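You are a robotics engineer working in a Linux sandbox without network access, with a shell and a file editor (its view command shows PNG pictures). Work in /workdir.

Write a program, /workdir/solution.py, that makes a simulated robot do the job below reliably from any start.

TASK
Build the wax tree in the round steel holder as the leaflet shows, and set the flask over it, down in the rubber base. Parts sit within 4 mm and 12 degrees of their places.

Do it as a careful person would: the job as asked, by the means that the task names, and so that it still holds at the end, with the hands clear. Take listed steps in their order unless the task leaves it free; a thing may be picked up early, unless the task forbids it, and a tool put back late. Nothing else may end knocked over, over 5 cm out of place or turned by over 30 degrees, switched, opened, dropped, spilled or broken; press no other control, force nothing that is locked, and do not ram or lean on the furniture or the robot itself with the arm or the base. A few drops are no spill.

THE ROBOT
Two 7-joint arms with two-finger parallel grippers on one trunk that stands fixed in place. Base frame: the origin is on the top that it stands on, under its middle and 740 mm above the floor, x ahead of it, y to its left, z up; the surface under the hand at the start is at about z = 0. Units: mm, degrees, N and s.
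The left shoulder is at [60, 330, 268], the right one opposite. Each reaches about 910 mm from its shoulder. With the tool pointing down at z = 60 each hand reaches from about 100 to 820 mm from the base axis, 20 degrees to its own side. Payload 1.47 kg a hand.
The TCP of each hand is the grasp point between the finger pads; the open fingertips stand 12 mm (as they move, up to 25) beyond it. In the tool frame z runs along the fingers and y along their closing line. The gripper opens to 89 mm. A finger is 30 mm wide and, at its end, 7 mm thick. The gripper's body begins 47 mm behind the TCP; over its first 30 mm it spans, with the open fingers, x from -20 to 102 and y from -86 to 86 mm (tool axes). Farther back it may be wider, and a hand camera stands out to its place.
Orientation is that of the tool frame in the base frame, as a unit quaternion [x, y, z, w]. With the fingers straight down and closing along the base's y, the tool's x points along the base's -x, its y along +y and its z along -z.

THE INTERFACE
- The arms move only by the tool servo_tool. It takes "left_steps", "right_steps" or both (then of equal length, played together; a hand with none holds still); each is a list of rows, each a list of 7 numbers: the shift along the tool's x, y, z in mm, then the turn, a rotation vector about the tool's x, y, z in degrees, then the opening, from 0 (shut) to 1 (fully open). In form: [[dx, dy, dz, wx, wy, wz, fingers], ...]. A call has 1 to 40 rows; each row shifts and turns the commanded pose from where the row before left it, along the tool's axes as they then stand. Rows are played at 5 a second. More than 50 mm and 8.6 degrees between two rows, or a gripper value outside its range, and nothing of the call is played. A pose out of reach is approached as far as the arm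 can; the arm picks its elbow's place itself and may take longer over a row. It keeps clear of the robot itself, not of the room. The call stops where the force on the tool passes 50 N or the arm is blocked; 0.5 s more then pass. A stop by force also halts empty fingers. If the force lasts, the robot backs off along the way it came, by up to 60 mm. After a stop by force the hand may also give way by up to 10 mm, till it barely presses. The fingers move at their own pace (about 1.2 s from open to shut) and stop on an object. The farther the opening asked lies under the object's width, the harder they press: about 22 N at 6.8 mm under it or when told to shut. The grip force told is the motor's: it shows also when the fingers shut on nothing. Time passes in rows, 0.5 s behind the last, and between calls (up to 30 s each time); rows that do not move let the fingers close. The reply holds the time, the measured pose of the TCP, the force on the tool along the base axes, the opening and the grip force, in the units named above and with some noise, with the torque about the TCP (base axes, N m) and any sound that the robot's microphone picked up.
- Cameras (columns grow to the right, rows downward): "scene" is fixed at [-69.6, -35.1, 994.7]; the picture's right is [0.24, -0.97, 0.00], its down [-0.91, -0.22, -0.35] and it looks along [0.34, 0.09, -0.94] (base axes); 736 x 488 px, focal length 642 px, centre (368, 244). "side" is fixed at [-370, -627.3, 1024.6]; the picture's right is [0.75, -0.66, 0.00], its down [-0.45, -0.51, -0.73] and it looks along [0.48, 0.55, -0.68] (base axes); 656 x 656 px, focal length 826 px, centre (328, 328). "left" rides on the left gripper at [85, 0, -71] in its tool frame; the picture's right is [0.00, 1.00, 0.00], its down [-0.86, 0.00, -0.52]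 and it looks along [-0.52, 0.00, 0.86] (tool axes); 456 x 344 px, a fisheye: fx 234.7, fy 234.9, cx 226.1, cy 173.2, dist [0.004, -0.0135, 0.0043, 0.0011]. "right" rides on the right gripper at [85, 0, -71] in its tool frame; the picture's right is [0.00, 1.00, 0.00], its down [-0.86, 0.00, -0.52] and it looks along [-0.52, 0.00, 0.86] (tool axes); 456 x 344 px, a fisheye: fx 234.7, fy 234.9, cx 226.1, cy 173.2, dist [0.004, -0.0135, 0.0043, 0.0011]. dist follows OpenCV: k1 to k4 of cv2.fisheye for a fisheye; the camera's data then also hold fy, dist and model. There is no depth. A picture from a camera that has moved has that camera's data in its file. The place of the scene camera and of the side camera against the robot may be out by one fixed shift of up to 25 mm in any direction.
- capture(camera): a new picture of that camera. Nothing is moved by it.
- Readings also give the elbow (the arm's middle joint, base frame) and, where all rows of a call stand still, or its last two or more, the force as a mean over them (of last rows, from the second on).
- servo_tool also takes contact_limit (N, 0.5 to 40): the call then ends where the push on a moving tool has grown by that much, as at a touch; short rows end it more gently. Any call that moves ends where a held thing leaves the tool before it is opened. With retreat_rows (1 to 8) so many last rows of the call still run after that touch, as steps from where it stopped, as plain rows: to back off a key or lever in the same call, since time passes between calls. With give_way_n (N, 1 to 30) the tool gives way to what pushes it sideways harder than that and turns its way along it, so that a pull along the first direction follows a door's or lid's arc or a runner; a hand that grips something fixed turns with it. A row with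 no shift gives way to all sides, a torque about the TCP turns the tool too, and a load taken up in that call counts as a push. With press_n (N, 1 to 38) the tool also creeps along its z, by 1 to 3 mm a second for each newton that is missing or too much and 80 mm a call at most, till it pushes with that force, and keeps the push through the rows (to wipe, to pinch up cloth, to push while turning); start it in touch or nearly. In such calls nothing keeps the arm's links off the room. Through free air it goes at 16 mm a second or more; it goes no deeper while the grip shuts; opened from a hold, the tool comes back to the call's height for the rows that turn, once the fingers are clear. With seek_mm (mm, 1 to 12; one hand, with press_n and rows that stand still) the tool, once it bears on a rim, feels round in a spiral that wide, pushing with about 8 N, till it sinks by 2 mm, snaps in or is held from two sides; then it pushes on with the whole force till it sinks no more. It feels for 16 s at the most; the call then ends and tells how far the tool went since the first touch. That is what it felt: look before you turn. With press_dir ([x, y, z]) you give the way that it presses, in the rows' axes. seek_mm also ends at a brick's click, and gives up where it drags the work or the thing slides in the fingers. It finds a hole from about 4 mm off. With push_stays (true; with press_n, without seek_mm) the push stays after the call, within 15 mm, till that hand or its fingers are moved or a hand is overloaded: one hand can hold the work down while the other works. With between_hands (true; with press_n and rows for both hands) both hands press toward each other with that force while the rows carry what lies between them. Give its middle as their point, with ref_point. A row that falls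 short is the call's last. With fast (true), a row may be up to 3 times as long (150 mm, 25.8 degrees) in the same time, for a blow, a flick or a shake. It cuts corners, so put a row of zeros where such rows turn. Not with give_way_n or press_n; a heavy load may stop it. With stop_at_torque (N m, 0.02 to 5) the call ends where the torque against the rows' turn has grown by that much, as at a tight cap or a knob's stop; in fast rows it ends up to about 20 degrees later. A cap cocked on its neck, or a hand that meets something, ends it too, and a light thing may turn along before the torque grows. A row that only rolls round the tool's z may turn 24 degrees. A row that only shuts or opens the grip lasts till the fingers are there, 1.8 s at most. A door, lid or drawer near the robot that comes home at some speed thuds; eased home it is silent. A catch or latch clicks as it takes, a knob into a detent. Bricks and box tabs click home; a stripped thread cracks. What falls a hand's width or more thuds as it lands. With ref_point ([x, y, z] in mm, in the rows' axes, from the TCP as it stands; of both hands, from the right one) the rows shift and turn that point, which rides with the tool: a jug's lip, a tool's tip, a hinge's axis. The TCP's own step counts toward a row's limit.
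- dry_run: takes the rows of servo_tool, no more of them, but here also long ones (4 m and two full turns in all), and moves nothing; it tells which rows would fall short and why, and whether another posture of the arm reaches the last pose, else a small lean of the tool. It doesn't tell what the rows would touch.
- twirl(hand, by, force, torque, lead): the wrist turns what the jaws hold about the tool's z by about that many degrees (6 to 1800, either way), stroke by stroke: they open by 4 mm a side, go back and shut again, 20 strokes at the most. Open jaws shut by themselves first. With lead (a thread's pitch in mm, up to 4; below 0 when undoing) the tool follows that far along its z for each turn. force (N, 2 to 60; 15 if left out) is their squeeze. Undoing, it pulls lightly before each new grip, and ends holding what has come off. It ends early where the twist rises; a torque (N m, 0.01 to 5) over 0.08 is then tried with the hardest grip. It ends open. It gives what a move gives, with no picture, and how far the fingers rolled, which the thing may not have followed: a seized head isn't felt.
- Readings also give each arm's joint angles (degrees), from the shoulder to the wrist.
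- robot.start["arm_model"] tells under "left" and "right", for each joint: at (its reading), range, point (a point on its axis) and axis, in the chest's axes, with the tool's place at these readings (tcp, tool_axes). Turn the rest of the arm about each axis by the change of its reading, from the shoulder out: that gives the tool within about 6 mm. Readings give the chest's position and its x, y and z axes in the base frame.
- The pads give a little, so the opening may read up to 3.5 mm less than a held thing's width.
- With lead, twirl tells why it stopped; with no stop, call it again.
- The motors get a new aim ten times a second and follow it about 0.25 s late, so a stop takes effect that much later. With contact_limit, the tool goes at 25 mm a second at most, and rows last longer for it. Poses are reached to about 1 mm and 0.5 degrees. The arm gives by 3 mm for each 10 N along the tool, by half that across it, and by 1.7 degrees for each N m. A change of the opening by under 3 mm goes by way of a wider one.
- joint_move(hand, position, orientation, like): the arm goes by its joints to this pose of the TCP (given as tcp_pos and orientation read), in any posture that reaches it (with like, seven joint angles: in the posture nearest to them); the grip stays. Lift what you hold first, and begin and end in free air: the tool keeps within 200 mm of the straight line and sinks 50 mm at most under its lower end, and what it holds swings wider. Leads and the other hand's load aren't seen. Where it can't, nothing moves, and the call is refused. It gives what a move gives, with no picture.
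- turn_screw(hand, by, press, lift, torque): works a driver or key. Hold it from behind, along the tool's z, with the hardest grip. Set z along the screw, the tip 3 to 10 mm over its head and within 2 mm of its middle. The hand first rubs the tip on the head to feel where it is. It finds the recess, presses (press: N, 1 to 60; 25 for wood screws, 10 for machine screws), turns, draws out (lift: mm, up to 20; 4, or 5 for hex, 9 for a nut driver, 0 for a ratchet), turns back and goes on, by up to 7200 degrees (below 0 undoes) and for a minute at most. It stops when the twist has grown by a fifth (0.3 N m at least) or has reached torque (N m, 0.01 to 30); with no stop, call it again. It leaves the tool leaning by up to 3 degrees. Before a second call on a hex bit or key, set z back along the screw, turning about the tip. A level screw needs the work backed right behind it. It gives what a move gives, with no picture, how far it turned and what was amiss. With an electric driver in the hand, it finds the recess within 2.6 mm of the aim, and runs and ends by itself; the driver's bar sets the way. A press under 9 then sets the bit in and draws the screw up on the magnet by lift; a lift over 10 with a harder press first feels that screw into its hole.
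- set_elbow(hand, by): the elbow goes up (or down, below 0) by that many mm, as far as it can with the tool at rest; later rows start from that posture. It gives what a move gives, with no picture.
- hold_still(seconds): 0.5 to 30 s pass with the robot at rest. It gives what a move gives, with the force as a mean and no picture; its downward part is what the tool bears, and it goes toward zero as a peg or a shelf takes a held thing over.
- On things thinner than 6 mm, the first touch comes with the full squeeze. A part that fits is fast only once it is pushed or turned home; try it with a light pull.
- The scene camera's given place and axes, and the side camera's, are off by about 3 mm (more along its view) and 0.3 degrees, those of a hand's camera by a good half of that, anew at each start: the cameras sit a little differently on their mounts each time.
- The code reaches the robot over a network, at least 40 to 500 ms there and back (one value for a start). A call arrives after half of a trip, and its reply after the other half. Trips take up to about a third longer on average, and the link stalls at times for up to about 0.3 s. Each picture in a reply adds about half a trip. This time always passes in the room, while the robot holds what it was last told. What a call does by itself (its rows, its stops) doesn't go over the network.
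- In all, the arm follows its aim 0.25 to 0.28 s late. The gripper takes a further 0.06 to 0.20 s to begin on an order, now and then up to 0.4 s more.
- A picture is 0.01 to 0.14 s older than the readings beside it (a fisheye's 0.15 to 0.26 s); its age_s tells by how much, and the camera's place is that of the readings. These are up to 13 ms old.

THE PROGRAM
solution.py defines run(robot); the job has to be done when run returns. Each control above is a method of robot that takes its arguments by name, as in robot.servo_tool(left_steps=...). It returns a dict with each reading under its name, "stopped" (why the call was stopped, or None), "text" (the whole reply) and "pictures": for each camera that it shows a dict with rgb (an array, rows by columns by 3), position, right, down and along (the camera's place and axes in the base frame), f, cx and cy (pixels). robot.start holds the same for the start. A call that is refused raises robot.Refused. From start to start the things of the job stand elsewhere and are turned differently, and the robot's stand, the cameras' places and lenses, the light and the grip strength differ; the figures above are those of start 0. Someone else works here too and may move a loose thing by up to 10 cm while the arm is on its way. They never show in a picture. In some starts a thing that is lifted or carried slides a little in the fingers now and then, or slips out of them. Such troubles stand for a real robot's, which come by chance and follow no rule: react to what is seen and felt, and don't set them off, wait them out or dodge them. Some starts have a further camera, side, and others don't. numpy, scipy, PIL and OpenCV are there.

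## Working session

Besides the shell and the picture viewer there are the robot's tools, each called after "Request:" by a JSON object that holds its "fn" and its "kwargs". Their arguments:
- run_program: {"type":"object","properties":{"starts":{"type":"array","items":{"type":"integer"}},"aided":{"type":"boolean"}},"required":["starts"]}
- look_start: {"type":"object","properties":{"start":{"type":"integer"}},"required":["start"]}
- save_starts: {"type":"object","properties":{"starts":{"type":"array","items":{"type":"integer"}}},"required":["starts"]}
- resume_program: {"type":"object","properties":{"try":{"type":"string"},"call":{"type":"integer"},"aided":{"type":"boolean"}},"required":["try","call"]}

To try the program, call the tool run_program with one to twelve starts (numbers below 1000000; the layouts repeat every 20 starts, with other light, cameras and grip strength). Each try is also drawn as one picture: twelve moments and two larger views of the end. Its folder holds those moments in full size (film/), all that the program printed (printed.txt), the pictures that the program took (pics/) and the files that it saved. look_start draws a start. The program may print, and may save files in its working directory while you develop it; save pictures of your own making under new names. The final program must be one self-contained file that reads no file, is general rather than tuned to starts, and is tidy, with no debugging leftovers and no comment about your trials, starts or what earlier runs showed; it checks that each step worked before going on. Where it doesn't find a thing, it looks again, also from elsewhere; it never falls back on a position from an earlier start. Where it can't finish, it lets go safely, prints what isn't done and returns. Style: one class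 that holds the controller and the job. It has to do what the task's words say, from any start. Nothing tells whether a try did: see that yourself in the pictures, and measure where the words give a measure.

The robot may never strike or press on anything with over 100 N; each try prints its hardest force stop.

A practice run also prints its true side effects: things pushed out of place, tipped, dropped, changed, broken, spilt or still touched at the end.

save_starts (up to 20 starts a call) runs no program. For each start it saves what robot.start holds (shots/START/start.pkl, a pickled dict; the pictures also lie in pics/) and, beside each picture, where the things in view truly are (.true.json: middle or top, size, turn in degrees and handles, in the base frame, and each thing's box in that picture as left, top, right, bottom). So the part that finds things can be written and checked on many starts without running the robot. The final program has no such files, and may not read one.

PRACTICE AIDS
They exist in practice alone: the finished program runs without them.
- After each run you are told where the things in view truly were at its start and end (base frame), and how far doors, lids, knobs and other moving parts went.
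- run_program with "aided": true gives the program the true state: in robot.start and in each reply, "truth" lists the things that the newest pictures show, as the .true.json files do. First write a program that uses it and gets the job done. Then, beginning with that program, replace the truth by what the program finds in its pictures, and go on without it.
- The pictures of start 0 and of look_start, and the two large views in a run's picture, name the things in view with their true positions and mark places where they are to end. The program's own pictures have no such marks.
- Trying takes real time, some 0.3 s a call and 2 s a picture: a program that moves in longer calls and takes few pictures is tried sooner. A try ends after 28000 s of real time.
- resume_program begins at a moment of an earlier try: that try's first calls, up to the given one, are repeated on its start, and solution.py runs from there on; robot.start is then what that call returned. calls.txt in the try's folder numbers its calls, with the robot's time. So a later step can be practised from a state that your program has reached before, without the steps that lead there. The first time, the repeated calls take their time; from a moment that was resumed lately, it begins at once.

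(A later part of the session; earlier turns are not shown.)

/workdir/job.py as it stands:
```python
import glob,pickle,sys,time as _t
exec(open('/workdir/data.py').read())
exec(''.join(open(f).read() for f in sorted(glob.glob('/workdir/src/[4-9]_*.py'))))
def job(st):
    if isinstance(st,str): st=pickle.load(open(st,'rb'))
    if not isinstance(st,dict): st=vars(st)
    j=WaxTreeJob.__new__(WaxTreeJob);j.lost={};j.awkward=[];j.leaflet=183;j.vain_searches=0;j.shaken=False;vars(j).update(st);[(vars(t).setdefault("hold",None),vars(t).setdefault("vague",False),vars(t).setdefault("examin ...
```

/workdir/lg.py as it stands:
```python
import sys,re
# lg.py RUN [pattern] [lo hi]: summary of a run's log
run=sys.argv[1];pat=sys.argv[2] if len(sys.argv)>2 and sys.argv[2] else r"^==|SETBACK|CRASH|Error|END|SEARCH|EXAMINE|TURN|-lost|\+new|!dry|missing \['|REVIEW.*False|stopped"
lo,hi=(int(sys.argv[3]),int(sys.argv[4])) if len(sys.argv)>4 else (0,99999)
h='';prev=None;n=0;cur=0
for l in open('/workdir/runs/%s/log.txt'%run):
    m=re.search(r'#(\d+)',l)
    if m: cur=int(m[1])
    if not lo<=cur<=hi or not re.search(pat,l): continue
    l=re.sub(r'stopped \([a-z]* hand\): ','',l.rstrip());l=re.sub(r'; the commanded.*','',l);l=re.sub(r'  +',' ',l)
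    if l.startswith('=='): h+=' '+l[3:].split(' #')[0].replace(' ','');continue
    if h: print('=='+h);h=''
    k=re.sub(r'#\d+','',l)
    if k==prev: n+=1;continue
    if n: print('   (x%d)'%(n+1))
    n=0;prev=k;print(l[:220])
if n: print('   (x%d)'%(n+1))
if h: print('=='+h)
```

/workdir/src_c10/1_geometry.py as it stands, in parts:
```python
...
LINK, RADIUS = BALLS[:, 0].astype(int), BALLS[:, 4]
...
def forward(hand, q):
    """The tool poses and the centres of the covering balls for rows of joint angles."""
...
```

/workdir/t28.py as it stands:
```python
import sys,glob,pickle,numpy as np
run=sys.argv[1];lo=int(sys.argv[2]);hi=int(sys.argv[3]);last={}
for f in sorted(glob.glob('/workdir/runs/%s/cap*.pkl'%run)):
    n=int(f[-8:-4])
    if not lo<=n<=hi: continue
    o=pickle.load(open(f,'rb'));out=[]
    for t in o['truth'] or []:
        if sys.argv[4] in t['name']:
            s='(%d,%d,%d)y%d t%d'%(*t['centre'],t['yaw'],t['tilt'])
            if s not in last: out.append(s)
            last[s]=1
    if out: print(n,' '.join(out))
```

```bash
cd /workdir && python lg.py 030_start200 "." 489 503 | cut -c1-200; python lg.py 030_start214 "." 1049 1064 | cut -c1-200; python lg.py 030_start209 "." 605 619 | cut -c1-200; cat t71.py; python t71.py 030_start200 "(513,100,6)" 45 492 527 563
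```

```text
 #489 capture left
 +new #489 short trunk[512.7 100.3 5.9] y159 t90 s0.98
 -> ['short trunk[512.7 100.3 5.9] y159 t90 s0.98']
SETBACK #489 short trunk there is no way to grip the short trunk
DRAG #490 left short trunk[512.7 100.3 5.9] y159 t90 s0.98 [-37.6 -13.7 0. ] tilt 30
 #491 926s servo l [468. 119.6 90.7] F [-0.6 0.2 0.1] w 50.0 L
 #492 928s joint l [513.5 99.2 75.4] F [0.9 0.4 0.2] w 50.0 [ 17 14 9 144 -2 -8 -3]
 #494 capture left
 #496 931s servo l [513.6 99.5 75.8] F [-0.1 -0.9 -0.5] w 0.1 L
 #497 933s servo l [512.9 100.6 51.4] F [-0.1 -0.4 0.2] w 0.1 L4
 #498 934s servo l [513.3 100.1 51. ] F [ 1. 0.3 -0.2] w 0.1 L
 #499 936s servo l [513.2 99.8 48.4] F [-0.8 0.1 0.3] w 0.1 L1.5 TOUCH
 #500 940s servo l [476.1 86.7 32.3] F [-0.8 -0.5 0.4] w 0.1 L
 SEEK #500 ["left joints allow a turn about the tool's z of: [290.0, -290.0]"]
 #501 941s servo l [476.1 86.7 32.4] F [ 0.4 0.9 -0.1] w 0.1 L
 #502 943s servo l [475.5 86.2 88.2] F [-0.8 0.3 0.2] w 0.1 L
 #503 944s servo l [475.6 86.1 88.6] F [ 0.5 -0.8 0.1] w 49.6 L
SEARCH #503 ['short trunk']
 #1050 capture right
 +new #1050 signet[190.8 123.3 11.7] y-107 t110 s0.91L
 -> ['signet[190.8 123.3 11.7] y-107 t110 s0.91L']
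DRAG #1050 left signet[190.8 123.3 11.7] y-107 t110 s0.91L [-6.9 39.4 0. ] tilt 50
 #1051 1795s servo l [423.8 176.4 439.8] F [-0.2 0.5 -0.4] w 50.2 L
 #1052 1796s joint r [377.9 -6.3 276.3] F [-0.4 0.6 0.2] w 88.6 [ 26 1 11 108 17 79 12]
 #1053 1798s joint r [ 424.8 -176.7 440.4] F [-0.5 -0.5 0.9] w 88.6 [ 0 -12 2 100 33 100 -15]
 #1054 1799s joint l [332.5 96.6 229.8] F [-0.2 0.1 -0.3] w 50.2 [ 14 2 17 114 14 93 -6]
 #1055 1801s joint l [195.7 115.5 85.2] F [ 0.2 -0.1 0.8] w 50.2 [ 41 17 18 128 -4 86 3]
 #1057 capture left
 #1059 1805s servo l [195.6 115.4 85.2] F [-0.1 0.1 0.3] w 0.3 L
 #1060 1806s servo l [194.3 116.6 61.3] F [ 0.8 0.4 -0.1] w 0.3 L4
 #1061 1809s servo l [194.2 116.6 50.8] F [ 0.2 -0.1 0.7] w 0.3 L1.5 TOUCH
 #1062 1813s servo l [187.3 155.4 42.6] F [ 0.9 -0.1 0.3] w 0.3 L
 SEEK #1062 ["left joints allow a turn about the tool's z of: [240.0, -180.0]"]
 #1063 1814s servo l [187.4 155.3 42.7] F [-1.6 -0.1 -0.1] w 0.3 L
 #1064 1816s servo l [185.9 155.2 98.5] F [ 0. 0.2 -0.1] w 0.3 L
 #605 capture left
 REFIT #605 lower runner [-0. 0.2] yaw -180.0 -> -179.6 agree 0.76
 CONFIRM #605 signet 4 ['0.91']
== signet5
DRAG #605 left signet[273.1 59.7 13. ] y-73 t134 s0.88L [-30.6 -25.7 0. ] tilt 0
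 #606 980s joint l [326.7 5.9 194.3] F [0.3 0. 0.2] w 49.5 [ 50 -7 1 131 0 56 -21]
 #607 981s joint l [272.7 60. 92.8] F [0.5 0.6 0.7] w 49.5 [ 42 -10 10 153 3 37 -41]
 #609 capture left
 #611 984s servo l [272.9 59.9 93. ] F [0.3 0. 0.3] w 0.0 L
 #612 986s servo l [274.8 59.4 67.7] F [0.2 0.1 0.5] w 0.0 L4
 #613 987s servo l [274.9 59.6 67.5] F [ 0.5 -0.1 0.2] w 0.0 L
 #614 988s servo l [273.7 60.3 67.4] F [-0.3 -0.4 -0.6] w 0.0 L
 #615 989s servo l [273.8 59.2 67.5] F [ 0.3 -0.4 -0.7] w 0.0 L
 #616 991s servo l [274.4 59.4 52.3] F [ 0.2 0. -0.9] w 0.0 L1.5
 #617 996s servo l [243.8 33.5 37.9] F [-0.3 -0.2 0.2] w 0.0 L
 SEEK #617 ["left joints allow a turn about the tool's z of: [140.0, -200.0]"]
 #618 997s servo l [243.8 33.6 37.9] F [ 0.2 0.9 -0.5] w 0.0 L
 #619 998s servo l [245.1 33.8 94. ] F [-0.6 -1.1 -0.5] w 0.0 L
exec(open('/workdir/job.py').read())
# t71.py RUN point mm caps: crops with the outlines of the known things and the olive map
run=sys.argv[1];c=np.array(eval(sys.argv[2]),float);mm=float(sys.argv[3]);ims=[]
for n in map(int,sys.argv[4:]):
    v=cap(run,n);im,pr=crop(v,c,mm,300);raw=im.copy()
    for t in v.state.things:
        if norm(middle_of(t)-c)<mm+SHAPES[t.kind].size:
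            for u in pr(apply(t.T,outline(v,SHAPES[t.kind],t.T)[0][::2])): cv2.circle(im,tuple(int(a) for a in np.round(u)),0,(0,255,255),-1)
    m=(np.clip(colour_map(v,'olive'),0,1)*255).astype(np.uint8)
    ims+=[label(im,str(n)),crop(v,c,mm,300,cv2.cvtColor(m,cv2.COLOR_GRAY2BGR))[0]]
sheet(ims,4)Traceback (most recent call last):
  File "/workdir/t71.py", line 5, in <module>
    v=cap(run,n);im,pr=crop(v,c,mm,300);raw=im.copy()
  File "<string>", line 48, in cap
FileNotFoundError: [Errno 2] No such file or directory: '/workdir/runs/030_start200/cap0492.pkl'
```

```bash
cd /workdir && cat src/1_geometry.py | sed -n 1,201p | grep -n "SHOWN\|PARKED\|def \|^[A-Z_]* = \|^#" | head -70; sed -n '/^def finger_reach/,/^def box_gaps/p' src/1_geometry.py
```

```text
16:# ---------------------------------------------------------------- geometry
19:DOWN = np.diag([-1.0, 1, -1])
23:def axis_turn(i, j, degrees):
32:def rx(degrees):
36:def ry(degrees):
40:def rz(degrees):
44:def turn(vector):
48:def turn_vector(R):
52:def pose(R=np.eye(3), p=(0, 0, 0)):
58:def shifted(T, by):
62:def apply(T, points):
66:def wrap(degrees, period=360):
70:def heading(vector):
74:def angle(a, b):
78:def alike(A, B, shift, spin):
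82:def tool_axes(yaw, tilt=0):
87:# ---------------------------------------------------------------- the arms
89:HANDS = ("left", "right")
90:OTHER = {"left": "right", "right": "left"}
91:MIRROR = {"left": np.diag([1.0, -1, 1]), "right": np.eye(3)}
94:FLANGE = np.diag([-1.0, -1, 1])
95:LOW = np.array([-175, -116, -175, -3, -175, -95, -175])
96:HIGH = np.array([175, 118, 175, 181, 175, 178, 175])
98:# The camera of a parked arm sees what the other arm holds up: along the closing line,
99:# the same before another background, and across that line.
100:PARKED = np.array([0.0, -12, 2, 100, 33, 100, -15])
101:SHOWN = np.array([[36.0, -4, 4, 95, 15, 62, 55], [35, -1, 3, 93, 16, 61, 53], [36, -4, 4, 95, 15, 62, 145]])
102:# The feet of the camera mast and of the arms, and the mast's overhanging plate.
103:MAST_PLATE = np.array([[(-110, -28, 98), (74, 28, 122)]])
104:FOOTPRINTS = [(0, 0, 60), (60, 330, 70), (60, -330, 70)]
105:# Balls that cover the right arm: link, centre in the link's frame, radius. Link 0 is its foot, link 6 the hand.
106:BALLS = np.array([
116:FINGERS = (LINK == 6) & (BALLS[:, 3] > 0)
117:# The shoulder and the upper arm bulge beyond their balls, and keep farther from a wall.
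118:WALL_RADIUS = RADIUS + np.select([(LINK == 1) & (BALLS[:, 2] > 0), LINK < 3], [55, 27], 0)
121:def forward(hand, q):
139:def inverse(hand, T, spare=4):
166:def finger_reach(opening):
171:def hand_boxes(opening):
185:def corners(boxes):
190:def bounds(points):
194:def box_gaps(boxes, points):
def finger_reach(opening):
    """How far the fingertips stand beyond the TCP."""
    return np.interp(opening, [0, 8, 22, 44.6, 66.6, 89], [24.8, 25.4, 25.3, 23.6, 19.7, 12.2])


def hand_boxes(opening):
    """Boxes (lowest and highest corner, tool frame) that cover the hand; the first four are fingers."""
    h, t = opening / 2, finger_reach(opening)
    side = np.array([[(-15, h, t - 40), (15, h + 7, t)],
                     [(-8.5, h + 7, t - 40), (8.5, h + 13.5, t - 9.5)],
                     [(-14, h + 1, -50), (14, h + 20, t - 40)],
                     [(-9, h + 13, -88), (9, 56 + 0.7 * h, t - 55)]])
    mirrored = np.sort(side * [1, -1, 1], axis=1)
    body = np.array([[(-24, -52, -85), (29, 52, -46)], [(-38, -52, -165), (38, 52, -85)],
                     [(-57, -19, -145), (-30, 19, -82)], [(29, -7, -130), (78, 7, -80)],
                     [(70, -13, -95), (107, 13, -58)]])
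    return np.concatenate([side[:2], mirrored[:2], side[2:], mirrored[2:], body])


def corners(boxes):
    picks = np.array(list(itertools.product((0, 1), repeat=3)))
    return np.asarray(boxes, float)[..., picks, [0, 1, 2]]


def bounds(points):
    return np.array([[points.min(0), points.max(0)]])


def box_gaps(boxes, points):
```

```bash
cd /workdir && python lg.py 030_start208 "PICK|servo|SETB|got" 1365 1470 | cut -c1-150 | head -50; python lg.py 030_start209 "PICK|servo|SETB|got" 1171 1240 | cut -c1-150; python t28.py 030_start208 1340 1470 signet
```

```text
PICK #1365 left signet[511.9 135.2 4.2] y21 t85 s0.95 tilt 40 cost 74 hold 30 rack
 #1366 2377s servo l [512.9 133.1 146.6] F [ 0.3 -0.2 0. ] w 50.1 L
 #1371 2382s servo l [514. 130.1 85.1] F [0.1 0.6 0.8] w 28.9 L
 #1372 2384s servo l [513.9 130.5 54.9] F [ 0.1 -0.3 0.7] w 28.9 L4 TOUCH
 #1373 2385s servo l [514.1 130.4 55.1] F [ 0.9 -0.4 -1. ] w 28.9 L
 #1374 2387s servo l [513.1 131. 109.4] F [ 0.3 -0.3 0.4] w 28.9 L
 #1375 2388s servo l [513.2 130.8 109.8] F [-0.3 -0.2 -0.7] w 50.0 L
SETBACK #1375 signet 5 the signet was not gripped
 #1378 2394s servo l [506.8 142.7 127.9] F [ 0.7 -0.2 -1. ] w 88.6 L
PICK #1386 right signet[511.7 135.4 4.2] y22 t85 s0.96 tilt 40 cost 58 hold 30 rack
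 #1387 2408s servo r [ 424.4 -176.3 439.8] F [ 0. -0.1 -0.5] w 49.9 L
 #1395 2418s servo r [513.7 131. 84.5] F [-0.2 -1. -0.2] w 28.6 L
 #1396 2420s servo r [514. 130.3 50.4] F [-1.5 0.1 2.1] w 28.6 L4
 #1397 2420s servo r [513.1 129.6 49.7] F [ 0. 0. -0.3] w 28.6 L
 #1398 2421s servo r [513. 130. 50.] F [ 0. -0.2 0. ] w 28.6 L
 #1399 2422s servo r [513.2 130.5 49.1] F [-0.4 -0.2 -0.4] w 28.6 L3 TOUCH
 #1400 2423s servo r [513.5 130.6 49.4] F [ 0.4 -0.5 -0.8] w 28.6 L
 #1401 2425s servo r [513.1 130.5 104.4] F [ 0. -0.4 -0.7] w 28.6 L
 #1402 2426s servo r [513.2 130.3 104.9] F [ 0.5 -0.4 1.1] w 50.3 L
SETBACK #1402 signet 5 the signet was not gripped
 #1412 2441s servo r [520.4 91.4 120.5] F [ 0.6 -1.1 -0.1] w 88.9 L
PICK #1419 left signet[511.6 135. 4.2] y22 t85 s0.95 tilt 40 cost 248 hold 30 rack
 #1420 2454s servo l [507.6 127.5 128.2] F [-0.2 1. 0.6] w 49.9 L
 #1427 2465s servo l [513.7 130.1 84.7] F [-0.2 0.1 0.6] w 29.0 L
 #1428 2467s servo l [512.7 129.3 50.3] F [ 0.7 1.2 -0.3] w 29.0 L4
 #1429 2468s servo l [512.8 130.6 50.1] F [ 0.2 0.2 -0.4] w 29.0 L
 #1430 2469s servo l [512.9 131.2 46.2] F [ 0.3 -0.1 -0.3] w 29.0 L3 TOUCH
 #1431 2470s servo l [513. 130.9 46.4] F [ 0.1 -0.2 -0.2] w 29.0 L
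 #1432 2472s servo l [513.7 130.7 101.9] F [-0.6 -0.2 -0.2] w 29.0 L
 #1433 2473s servo l [513.7 130.7 101.8] F [ 0.3 -0.1 0.2] w 49.7 L
SETBACK #1433 signet 5 the signet was not gripped
 #1437 2479s servo l [509.6 143.5 128.5] F [ 0.4 0.1 -1. ] w 88.5 L
PICK #1445 right signet[511.9 135.2 4.2] y22 t85 s0.97 tilt 40 cost 205 hold 30 rack
 #1446 2494s servo r [ 424.4 -177. 440.4] F [ 0.1 -0.7 -0.1] w 49.8 L
 #1454 2502s servo r [513.8 130.6 84.6] F [ 0.1 0.2 -0.2] w 28.9 L
 #1455 2504s servo r [512.6 130.9 49. ] F [0.6 0.4 0.7] w 28.9 L4
 #1456 2505s servo r [512.6 129.8 49.4] F [0. 0.3 0.6] w 28.9 L
 #1457 2506s servo r [514. 130.5 49.3] F [0.5 0.2 0.5] w 28.9 L
 #1458 2507s servo r [513.6 129.5 49.2] F [-0.2 0.3 0.4] w 28.9 L
 #1459 2508s servo r [513.4 128.9 44.8] F [-0.2 0.4 0. ] w 28.9 L3 TOUCH
 #1460 2509s servo r [513.4 129.1 45. ] F [-0.3 0.9 -0.6] w 28.9 L
 #1461 2511s servo r [514.1 129.1 99.8] F [-1.4 0.6 0.2] w 28.9 L
 #1462 2512s servo r [514.1 129. 99.6] F [0.7 0.4 0.2] w 50.2 L
SETBACK #1462 signet 5 the signet was not gripped
PICK #1171 right band[444.2 -83.9 4.4] y-118 t90 s0.97 tilt 33 cost 35 hold 134 aside
 #1172 2001s servo r [476. -55.2 144.6] F [ 0.4 -0.2 0.3] w 50.0 L
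 #1178 2008s servo r [448. -93.4 88.7] F [-0.3 -0.3 -0.4] w 9.9 L
 #1179 2010s servo r [446.4 -93.9 53.3] F [-0.3 0. -0.6] w 9.9 L4
 #1180 2012s servo r [446.8 -95. 34.9] F [-0.2 0.4 -0.5] w 9.9 L3
 #1181 2014s servo r [447.6 -94.5 37. ] F [-0.2 0.1 3.1] w 0.0 L
 #1182 2015s servo r [446.6 -94.7 36.1] F [-0.1 0.4 0.1] w 8.2 L
 #1183 2017s servo r [445.7 -95.1 92.2] F [ 0.1 0.5 -0.1] w 8.2 L
 #1184 2018s servo r [445.7 -95.1 91.8] F [-0.6 0. 0.1] w 49.5 L
SETBACK #1184 band 4 the band was not gripped
 #1188 2025s servo r [437.8 -84.4 125.1] F [-0.5 0.3 0.9] w 88.6 L
PICK #1196 right band[ 522.4 -142.5 4.4] y179 t90 s0.95 tilt 33 cost 41 hold 134 aside
 #1197 2055s servo r [448.6 -86.8 125.4] F [0.1 0.3 0. ] w 49.6 L
 #1204 2063s servo r [ 515.2 -136.6 89.1] F [-0.8 0.7 -0.7] w 9.6 L
 #1205 2066s servo r [ 515.2 -136.1 53.6] F [-0.1 -0.8 0.1] w 9.6 L4
 #1206 2068s servo r [ 514.3 -135.3 35.2] F [-0.7 0.5 0.2] w 9.6 L3
 #1207 2069s servo r [ 514.6 -135.3 37.1] F [-0.9 -0.2 4.2] w 0.0 L
 #1208 2071s servo r [ 514.5 -135.3 37.2] F [0.3 0.3 0.2] w 8.1 L
 #1209 2073s servo r [ 513.9 -135.4 89.7] F [-0.3 0.5 0.3] w 8.1 L
 #1210 2074s servo r [ 514.4 -135.1 89.2] F [-0.5 0. -1.2] w 50.1 L
SETBACK #1210 band 4 the band was not gripped
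 #1214 2081s servo r [ 519. -146.2 125.6] F [-0.2 0.3 0.8] w 88.7 L
PICK #1224 left band[444.4 -85.4 4.4] y-114 t90 s0.96 tilt 0 cost 77 hold 60 aside
 #1225 2125s servo l [424.3 176.9 439.9] F [-0.3 -0.1 -0.9] w 50.2 L
 #1232 2133s servo l [444.4 -84.9 81.8] F [0.3 0.5 0. ] w 28.8 L
 #1233 2135s servo l [444.2 -84.7 46.2] F [0.4 0.3 0.4] w 28.8 L4
 #1234 2137s servo l [443.4 -84.5 27.1] F [0. 0.1 0.4] w 28.8 L3
 #1235 2139s servo l [443.5 -84.8 27.5] F [0.5 0.3 0.6] w 23.1 L
 #1236 2140s servo l [442.8 -85.2 82.3] F [-0.4 0. -0.4] w 23.1 L
 got w 23.1 (23.5) band[444.1 -84.7 4.4] y-118 t90 s0.97
1344 (360,45,55)y-139 t7 (532,128,14)y78 t109 (308,30,55)y0 t6 (361,14,55)y-34 t6 (329,56,55)y109 t0
1357 (509,142,4)y22 t85
```

```bash
cd /workdir && python lg.py 030_start214 "PICK|SETB|got|lost|new|LETGO|RACK|INSERT|HOLES|SURVEY|^  [a-z]" 0 300 | cut -c1-170 | head -70; python lg.py 030_start203 "." 385 420 | cut -c1-260
```

```text
HOLES [-19.4 -78.7] [-19.4 -39.1] [-19.4 0.4] [-19.6 39.9] [-19.3 79.6]
SURVEY missing []
 holder[337. -69.8 7. ] y0 t0 s0.99
 block[391.4 95.8 14. ] y0 t0 s0.00
 flask[433.4 345.4 65. ] y1 t0 s0.82
 base[ 491.6 -320.4 10. ] y0 t0 s0.96
 rack[290.4 182. 14. ] y8 t0 s0.90
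 runner[ 261.6 -255.8 6.4] y28 t0 s0.97
 long trunk[445.9 183.1 22.5] y5 t0 s0.94
 runner[ 438.3 -162.3 6.4] y64 t0 s0.95
 short trunk[125.5 -72.5 13.5] y2 t0 s0.93
 heart[171.9 91.9 22. ] y25 t0 s0.94
 band[299.1 264.6 32.8] y8 t0 s0.92
 band[304.6 225.4 32.8] y9 t0 s0.94
 band[310.1 185.9 32.8] y8 t0 s0.97
 band[321.2 107. 32.8] y7 t0 s0.97
 band[315.6 146.5 32.8] y7 t0 s0.97
 signet[ 494.1 -101.1 4.2] y-109 t85 s0.96
 signet[211.8 34.6 4.2] y4 t85 s0.96
 signet[ 176.2 -180.1 4.2] y19 t85 s0.96
 signet[464. 38.4 4.2] y62 t85 s0.95
 signet[256.8 11.7 4.2] y133 t85 s0.97
PICK #88 right base[ 491.6 -320.4 10. ] y0 t0 s0.96 tilt 0 cost 23 hold 0 seat
 got w 14.8 (16.0) base[ 491.6 -321.5 10. ] y1 t0 s0.98
 INSERT #103 rubber base right yaw 0 lean 0
 LETGO foot [336.8 -69.6 4.1] off [-0.3 0.2 0.1]
PICK #114 left short trunk[125.5 -72.5 13.5] y2 t0 s0.93 tilt 0 cost 41 hold 0 seat
 got w 12.0 (11.9) short trunk[126.9 -73.8 13.5] y1 t0 s0.98
 INSERT #130 short trunk left yaw 0 lean 0
 LETGO foot [336.3 -69.2 12.1] off [-0.9 1.2 -1.2]
PICK #143 right runner[ 438.3 -162.3 6.4] y64 t0 s0.95 tilt 0 cost 39 hold 0 seat
 got w 14.0 (14.5) runner[ 439. -163.7 6.4] y64 t0 s0.98
 INSERT #156 lower runner right yaw 180 lean 0
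 LETGO foot [336.3 -69.8 32.4] off [-0. 0.3 -0.1]
PICK #168 left signet[254.8 11.1 4.2] y133 t85 s0.95 tilt 40 cost 59 hold 30 rack
 got w 22.9 (23.2) signet[256. 12.2 4.2] y133 t85 s0.95
 INSERT #192 rack left yaw 180 lean 46
 RACKSHIFT [-0. -1.1 0. ]
SETBACK #196 signet 1 the signet slipped out
 +new #221 signet[281.6 120.8 18.4] y-6 t85 s0.58
 +new #265 signet[319.5 278.4 9.3] y-175 t85 s0.72L
 +new #293 signet[293.9 281.8 33.3] y127 t0 s0.68
 #385 632s servo l [256.4 32.4 50.6] F [ 0.2 -0.5 0.3] w 22.7 L4
 #386 633s servo l [258. 32.6 50.8] F [-0.7 -1.1 -0.2] w 22.7 L
 #387 635s servo l [258.4 31.6 49. ] F [0.1 0.6 0.2] w 22.7 L3 TOUCH
 #388 636s servo l [258.4 32.5 50.8] F [ 0.5 -0.3 0.2] w 22.7 L
 #389 637s servo l [255.4 32.7 52.2] F [-0.3 -0.3 0.5] w 22.7 L4
 #390 640s servo l [255.9 32.7 47.2] F [ 0.8 -0.2 1. ] w 22.7 L3 TOUCH
 #391 641s servo l [255.1 32.8 47.3] F [-0.9 -0.9 -0.1] w 22.7 L5 TOUCH
 #392 642s servo l [254.3 33.1 50.3] F [-0.3 0.8 0.2] w 22.7 L
 #393 643s servo l [254.7 34.4 50.9] F [-0.1 -0.3 -0.2] w 22.7 L4
 #394 644s servo l [255.1 32.7 51. ] F [-0.4 -0.6 0.4] w 22.7 L
 #395 645s servo l [255.7 33.8 50.8] F [ 0.5 -1.1 -0.9] w 22.7 L
 #396 647s servo l [256.3 33.7 48.7] F [ 1.1 -0.4 0.1] w 22.7 L3 TOUCH
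 #397 648s servo l [256.3 33.3 51.1] F [-0.5 0.1 -0.1] w 22.7 L
 #398 649s servo l [257.2 30.9 50.9] F [-0.6 0.4 -0.4] w 22.7 L4
 #399 651s servo l [256.7 31.2 48.9] F [-0.1 -0.4 0.2] w 22.7 L3 TOUCH
 #400 652s servo l [256.6 31.2 50.8] F [-0.5 -0.6 0.5] w 22.7 L
 #401 653s servo l [257.2 34.5 50.6] F [-0.8 1.1 0.5] w 22.7 L4
 #402 654s servo l [256.7 33.7 50.7] F [ 0.1 -0.3 -0.9] w 22.7 L
 #403 657s servo l [255.8 32.7 48. ] F [-0.7 -0.8 0.6] w 22.7 L3 TOUCH
 #404 658s servo l [257.5 33.3 50.9] F [ 0.2 -0.6 -0.2] w 22.7 L
 #405 659s servo l [256.4 31.7 50.8] F [ 0.3 1. -0.1] w 22.7 L4
 #406 660s servo l [256.4 31.6 50.8] F [ 0.5 -0.5 0.6] w 22.7 L
 #407 661s servo l [256.4 31.6 50.8] F [-0.2 -0.1 0.5] w 22.7 L
 #408 662s servo l [255.1 31.1 50.9] F [-1. 1.2 0.3] w 22.7 L
 #409 664s servo l [256. 30.6 48.9] F [-0.4 -0.2 1. ] w 22.7 L3 TOUCH
 #410 665s servo l [256. 31. 50.1] F [-1.5 -0.3 0.4] w 22.7 L
 #411 667s servo l [255.5 32.1 104.5] F [ 0.1 0.8 -1. ] w 22.7 L
SETBACK #411 signet 2 the signet did not go in
 #413 672s joint l [354.8 92.8 239.6] F [-0.2 0.4 0.1] w 22.7 [ 30 -37 16 156 -15 35 86] !DEV like [ 0 -12 2 100 33 100 -15] the arm was blocked (forearm on something outside)
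SETBACK #413 signet 2 the left arm was stopped on its way
 #415 676s joint l [454.8 -64. 455.4] F [ 0.6 -0.7 -0.9] w 22.7 [36 -4 5 95 15 62 55]
 #417 capture left
 #418 capture right
 #419 680s joint l [454.7 -63.6 455.6] F [ 0.4 0.1 -0.7] w 22.7 [ 34 -4 6 95 15 62 145]
```

```bash
cd /workdir && sed -n 87,137p src/1_geometry.py; grep -h -B2 "blocked" runs/0{27,29,30}_*/log.txt | grep -v "dry\|REFUS" | cut -c1-210; grep -l blocked runs/0{27,29,30}_*/log.txt; python t71.py 030_start214 "(281,120,18)" 40 215 218 221 404 407 410
```

```text
# ---------------------------------------------------------------- the arms

HANDS = ("left", "right")
OTHER = {"left": "right", "right": "left"}
MIRROR = {"left": np.diag([1.0, -1, 1]), "right": np.eye(3)}
SHOULDER, UPPER_ARM = np.array([60, -330, 268.0]), np.array([52.5, 0, 293])
FOREARM, WRIST = np.array([-77.5, 0, 342.5]), np.array([-76, 0, 246.8])
FLANGE = np.diag([-1.0, -1, 1])
LOW = np.array([-175, -116, -175, -3, -175, -95, -175])
HIGH = np.array([175, 118, 175, 181, 175, 178, 175])
EASY, EASY_SPAN = np.array([0, 0, 0, 100, 0, 55, 0]), np.array([110, 85, 110, 68, 130, 95, 155])
# The camera of a parked arm sees what the other arm holds up: along the closing line,
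# the same before another background, and across that line.
PARKED = np.array([0.0, -12, 2, 100, 33, 100, -15])
SHOWN = np.array([[36.0, -4, 4, 95, 15, 62, 55], [35, -1, 3, 93, 16, 61, 53], [36, -4, 4, 95, 15, 62, 145]])
# The feet of the camera mast and of the arms, and the mast's overhanging plate.
MAST_PLATE = np.array([[(-110, -28, 98), (74, 28, 122)]])
FOOTPRINTS = [(0, 0, 60), (60, 330, 70), (60, -330, 70)]
# Balls that cover the right arm: link, centre in the link's frame, radius. Link 0 is its foot, link 6 the hand.
BALLS = np.array([
    (0, 16, 0, -208, 63), (0, 16, 0, -160, 63), (0, 16, 0, -112, 63), (0, 0, 0, -60, 52),
    (0, 0, 0, 0, 54), (1, 0, 95, 0, 48), (1, 0, 95, 55, 48), (1, 0, 80, 110, 48),
    (1, 0, 0, 130, 48), (1, 0, 0, 180, 48), (2, 26, 0, 240, 48), (2, 52, 0, 293, 48),
    (3, 0, -90, 0, 46), (3, -77, -90, 0, 46), (3, -77, -50, 77, 45), (3, -77, 0, 127, 45),
    (4, 0, 0, -165, 44), (4, 0, -30, -120, 40), (4, 0, -65, -70, 34), (4, 0, -75, 0, 36),
    (5, 0, 0, 0, 45), (5, -5, 45, 0, 42), (5, -76, 15, -15, 46), (5, -76, 0, 35, 44),
    (5, -76, 0, 80, 42), (6, -10, 0, -115, 52), (6, 0, 35, -65, 38), (6, 0, -35, -65, 38),
    (6, 0, 0, 3, 36), (6, 50, 0, -105, 18), (6, 88, 0, -76, 22)], float)
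LINK, RADIUS = BALLS[:, 0].astype(int), BALLS[:, 4]
FINGERS = (LINK == 6) & (BALLS[:, 3] > 0)
# The shoulder and the upper arm bulge beyond their balls, and keep farther from a wall.
WALL_RADIUS = RADIUS + np.select([(LINK == 1) & (BALLS[:, 2] > 0), LINK < 3], [55, 27], 0)


def forward(hand, q):
    """The tool poses and the centres of the covering balls for rows of joint angles."""
    q = np.atleast_2d(q)
    R, frames = np.eye(3), []
    for k, about in enumerate((rz, ry, rz, ry, rz, ry, rz)):
        R = R @ about(q[:, k])
        frames.append(R)
    frames[0], frames[6] = rz(np.zeros(len(q))), R @ FLANGE
    shoulder = np.tile(SHOULDER, (len(q), 1))
    elbow = shoulder + frames[2] @ UPPER_ARM
    wrist = elbow + frames[3] @ FOREARM
    tcp = wrist + frames[5] @ WRIST
    origins = np.array([shoulder, shoulder, shoulder, elbow, wrist, wrist, tcp])
    centres = np.einsum("bnij,bj->nbi", np.array(frames)[LINK], BALLS[:, 1:4])
    M = MIRROR[hand]
    return pose(M @ frames[6] @ M, tcp @ M), (centres + origins[LINK].swapaxes(0, 1)) @ M

   #520 842s servo l [174.7 286.9  27.4] F [ 0.7  0.  -0.3] w 28.8 L3  
   #521 843s servo l [174.8 287.   27.4] F [-0.2  0.6  0.6] w 22.8 L  
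   #522 845s servo l [174.6 287.   73.3] F [ 0.3 -0.3 -0.3] w 22.8 L stopped in row 6 (left hand): the arm was blocked (forearm on something outside); the commanded pose is now the measured one 
 got w 22.8 (23.2) signet[168.9 297.7   4.2] y26 t85 s0.96
   #523 847s joint l [175.5 284.   76. ] F [-0.3  0.  -0.1] w 22.8 [ -42   33   84  153  -34   92 -158] !DEV like [ -28   21   59  138  -15   95 -119] stopped (left hand): the arm was blocked; the commanded pos
SETBACK #523 signet 5 the left arm was stopped on its way
   #525 850s joint l [176.4 281.7  78.3] F [-0.6 -0.8 -0.6] w 22.8 [ -43   32   85  152  -33   91 -155] !DEV like [ -29   19   58  136  -13   94 -113] stopped (left hand): the arm was blocked (forearm on someth
SETBACK #525 signet 5 the left arm was stopped on its way
   #527 852s joint l [176.7 280.1  79. ] F [-0.5 -0.4 -0.1] w 22.8 [ -43   31   86  152  -32   91 -154] !DEV like [ -27   16   54  133   -8   95 -104] stopped (left hand): the arm was blocked; the commanded pos
SETBACK #527 signet 5 the left arm was stopped on its way
   #529 855s joint l [177.3 277.9  80.5] F [0.1 0.  1. ] w 22.8 [ -44   31   87  152  -32   91 -153] !DEV like [ -27   15   55  133   -8   94 -103] stopped (left hand): the arm was blocked (forearm on something
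SETBACK #529 signet 5 the left arm was stopped on its way
   #531 858s joint l [177.9 275.5  82.1] F [0.6 0.5 0.5] w 22.8 [ -45   30   88  152  -31   90 -152] !DEV like [ -28   15   56  133   -8   94 -102] stopped (left hand): the arm was blocked; the commanded pose i
--
   #611 1158s joint l [ 81.1  99.1 123.2] F [0.  1.1 0.4] w 50.2 [  26  -56   65  155 -144  -42  -81]  
   #612 1160s joint l [168.9 -13.8 231.7] F [-0.6  0.6  0.1] w 50.2 [  27  -62   54  157 -138  -11  -70]  
   #613 1161s joint l [213.4 -40.7 334.7] F [ 0.6 -0.1  0.8] w 50.2 [  28  -61   44  158 -122    8  -64] !DEV like [ 14 -74  38 159 -96  15 -49] stopped (left hand): the arm was blocked (forearm on something ou
   #614 1163s joint l [213.9 -41.1 445.5] F [ 0.3 -0.7  0.2] w 50.2 [  16  -66   35  143 -124  -13  -69]  
   #615 1165s joint l [262.2 -28.6 504. ] F [0.4 0.8 0.4] w 50.2 [  23  -61   32  147 -100   13  -51] !DEV like [ 14 -66  35 149 -84  11 -46] stopped (left hand): the arm was blocked (forearm on something outsi
--
   #626 1187s servo l [151.3 171.  153.9] F [ 0.3  0.2 -0.2] w 88.8 L stopped in row 2 (left hand): the arm was blocked (forearm on something outside); the commanded pose is now the measured one 
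--
   #411 667s servo l [255.5  32.1 104.5] F [ 0.1  0.8 -1. ] w 22.7 L  
SETBACK #411 signet 2 the signet did not go in
   #413 672s joint l [354.8  92.8 239.6] F [-0.2  0.4  0.1] w 22.7 [ 30 -37  16 156 -15  35  86] !DEV like [  0 -12   2 100  33 100 -15] stopped (left hand): the arm was blocked (forearm on something outside); 
runs/027_start17/log.txt
runs/027_start18/log.txt
runs/030_start203/log.txt
```

View /workdir/v/l.png

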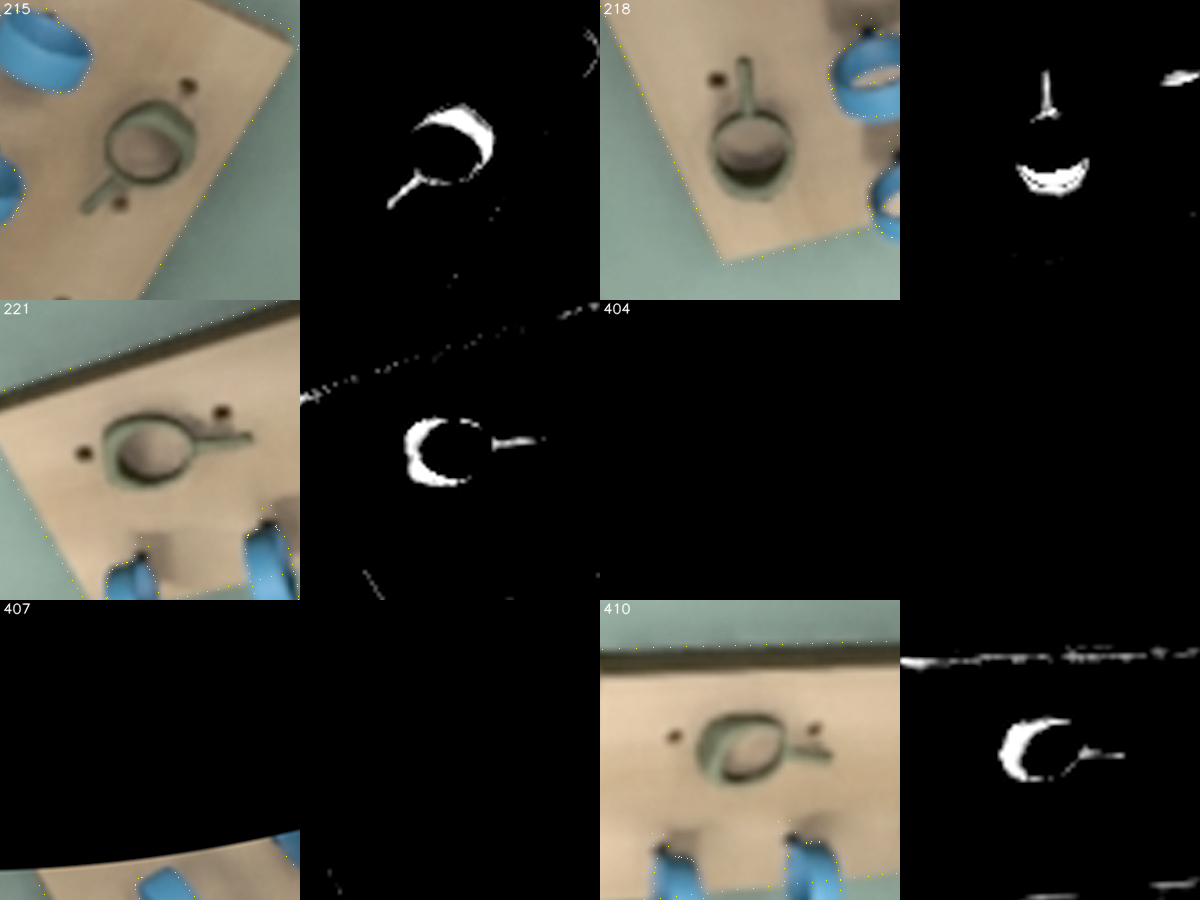

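```bash
cd /workdir && python - <<'E'
exec(open('/workdir/job.py').read())
for name,q in (('17',[-42,33,84,153,-34,92,-158]),('18a',[28,-61,44,158,-122,8,-64]),('18b',[23,-61,32,147,-100,13,-51]),('203',[30,-37,16,156,-15,35,86])):
    C=forward('left',np.array(q,float))[1][0]
    print(name,[(int(l),*map(int,c.round())) for l,c in zip(LINK,C) if 2<=l<=4])
E
python lg.py 030_start203 "joint" 370 416 | cut -c1-150
```

```text
17 [(2, 176, 400, 468), (2, 217, 401, 511), (3, 266, 458, 462), (3, 331, 424, 487), (3, 306, 350, 450), (3, 278, 287, 438), (4, 277, 254, 399), (4, 303, 234, 356), (4, 334, 212, 308), (4, 341, 171, 252)]
18a [(2, -126, 408, 401), (2, -167, 410, 443), (3, -110, 452, 498), (3, -134, 409, 557), (3, -104, 338, 516), (3, -101, 281, 475), (4, -65, 246, 464), (4, -51, 194, 465), (4, -36, 135, 465), (4, 7, 80, 454)]
18b [(2, -129, 395, 404), (2, -167, 396, 449), (3, -116, 457, 491), (3, -138, 430, 559), (3, -102, 353, 540), (3, -92, 287, 517), (4, -53, 255, 517), (4, -30, 212, 541), (4, -6, 163, 568), (4, 44, 114, 576)]
203 [(2, -51, 386, 475), (2, -65, 386, 532), (3, -5, 450, 547), (3, 16, 416, 613), (3, 42, 347, 568), (3, 43, 284, 535), (4, 78, 257, 511), (4, 131, 251, 500), (4, 191, 245, 489), (4, 246, 214, 458)]
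 #371 614s joint l [454.9 -63.7 455.9] F [ 0.2 0. -1.3] w 22.7 [ 39 -4 1 96 15 61 145]
 #375 618s joint l [331.9 -52.1 245.6] F [-0.2 -0.4 0.5] w 22.7 [ 47 3 12 110 -8 72 148]
 #376 620s joint l [256.8 31.9 143.4] F [-0.5 -1.3 0.1] w 22.7 [ 76 10 1 124 -31 83 150]
 #377 621s joint l [256.6 31.9 98.3] F [-0.2 -0.2 -0.2] w 22.7 [ 75 15 1 126 -32 77 153]
 #413 672s joint l [354.8 92.8 239.6] F [-0.2 0.4 0.1] w 22.7 [ 30 -37 16 156 -15 35 86] !DEV like [ 0 -12 2 100 33 100 -15] the arm was blocked (fore
 #415 676s joint l [454.8 -64. 455.4] F [ 0.6 -0.7 -0.9] w 22.7 [36 -4 5 95 15 62 55]
```

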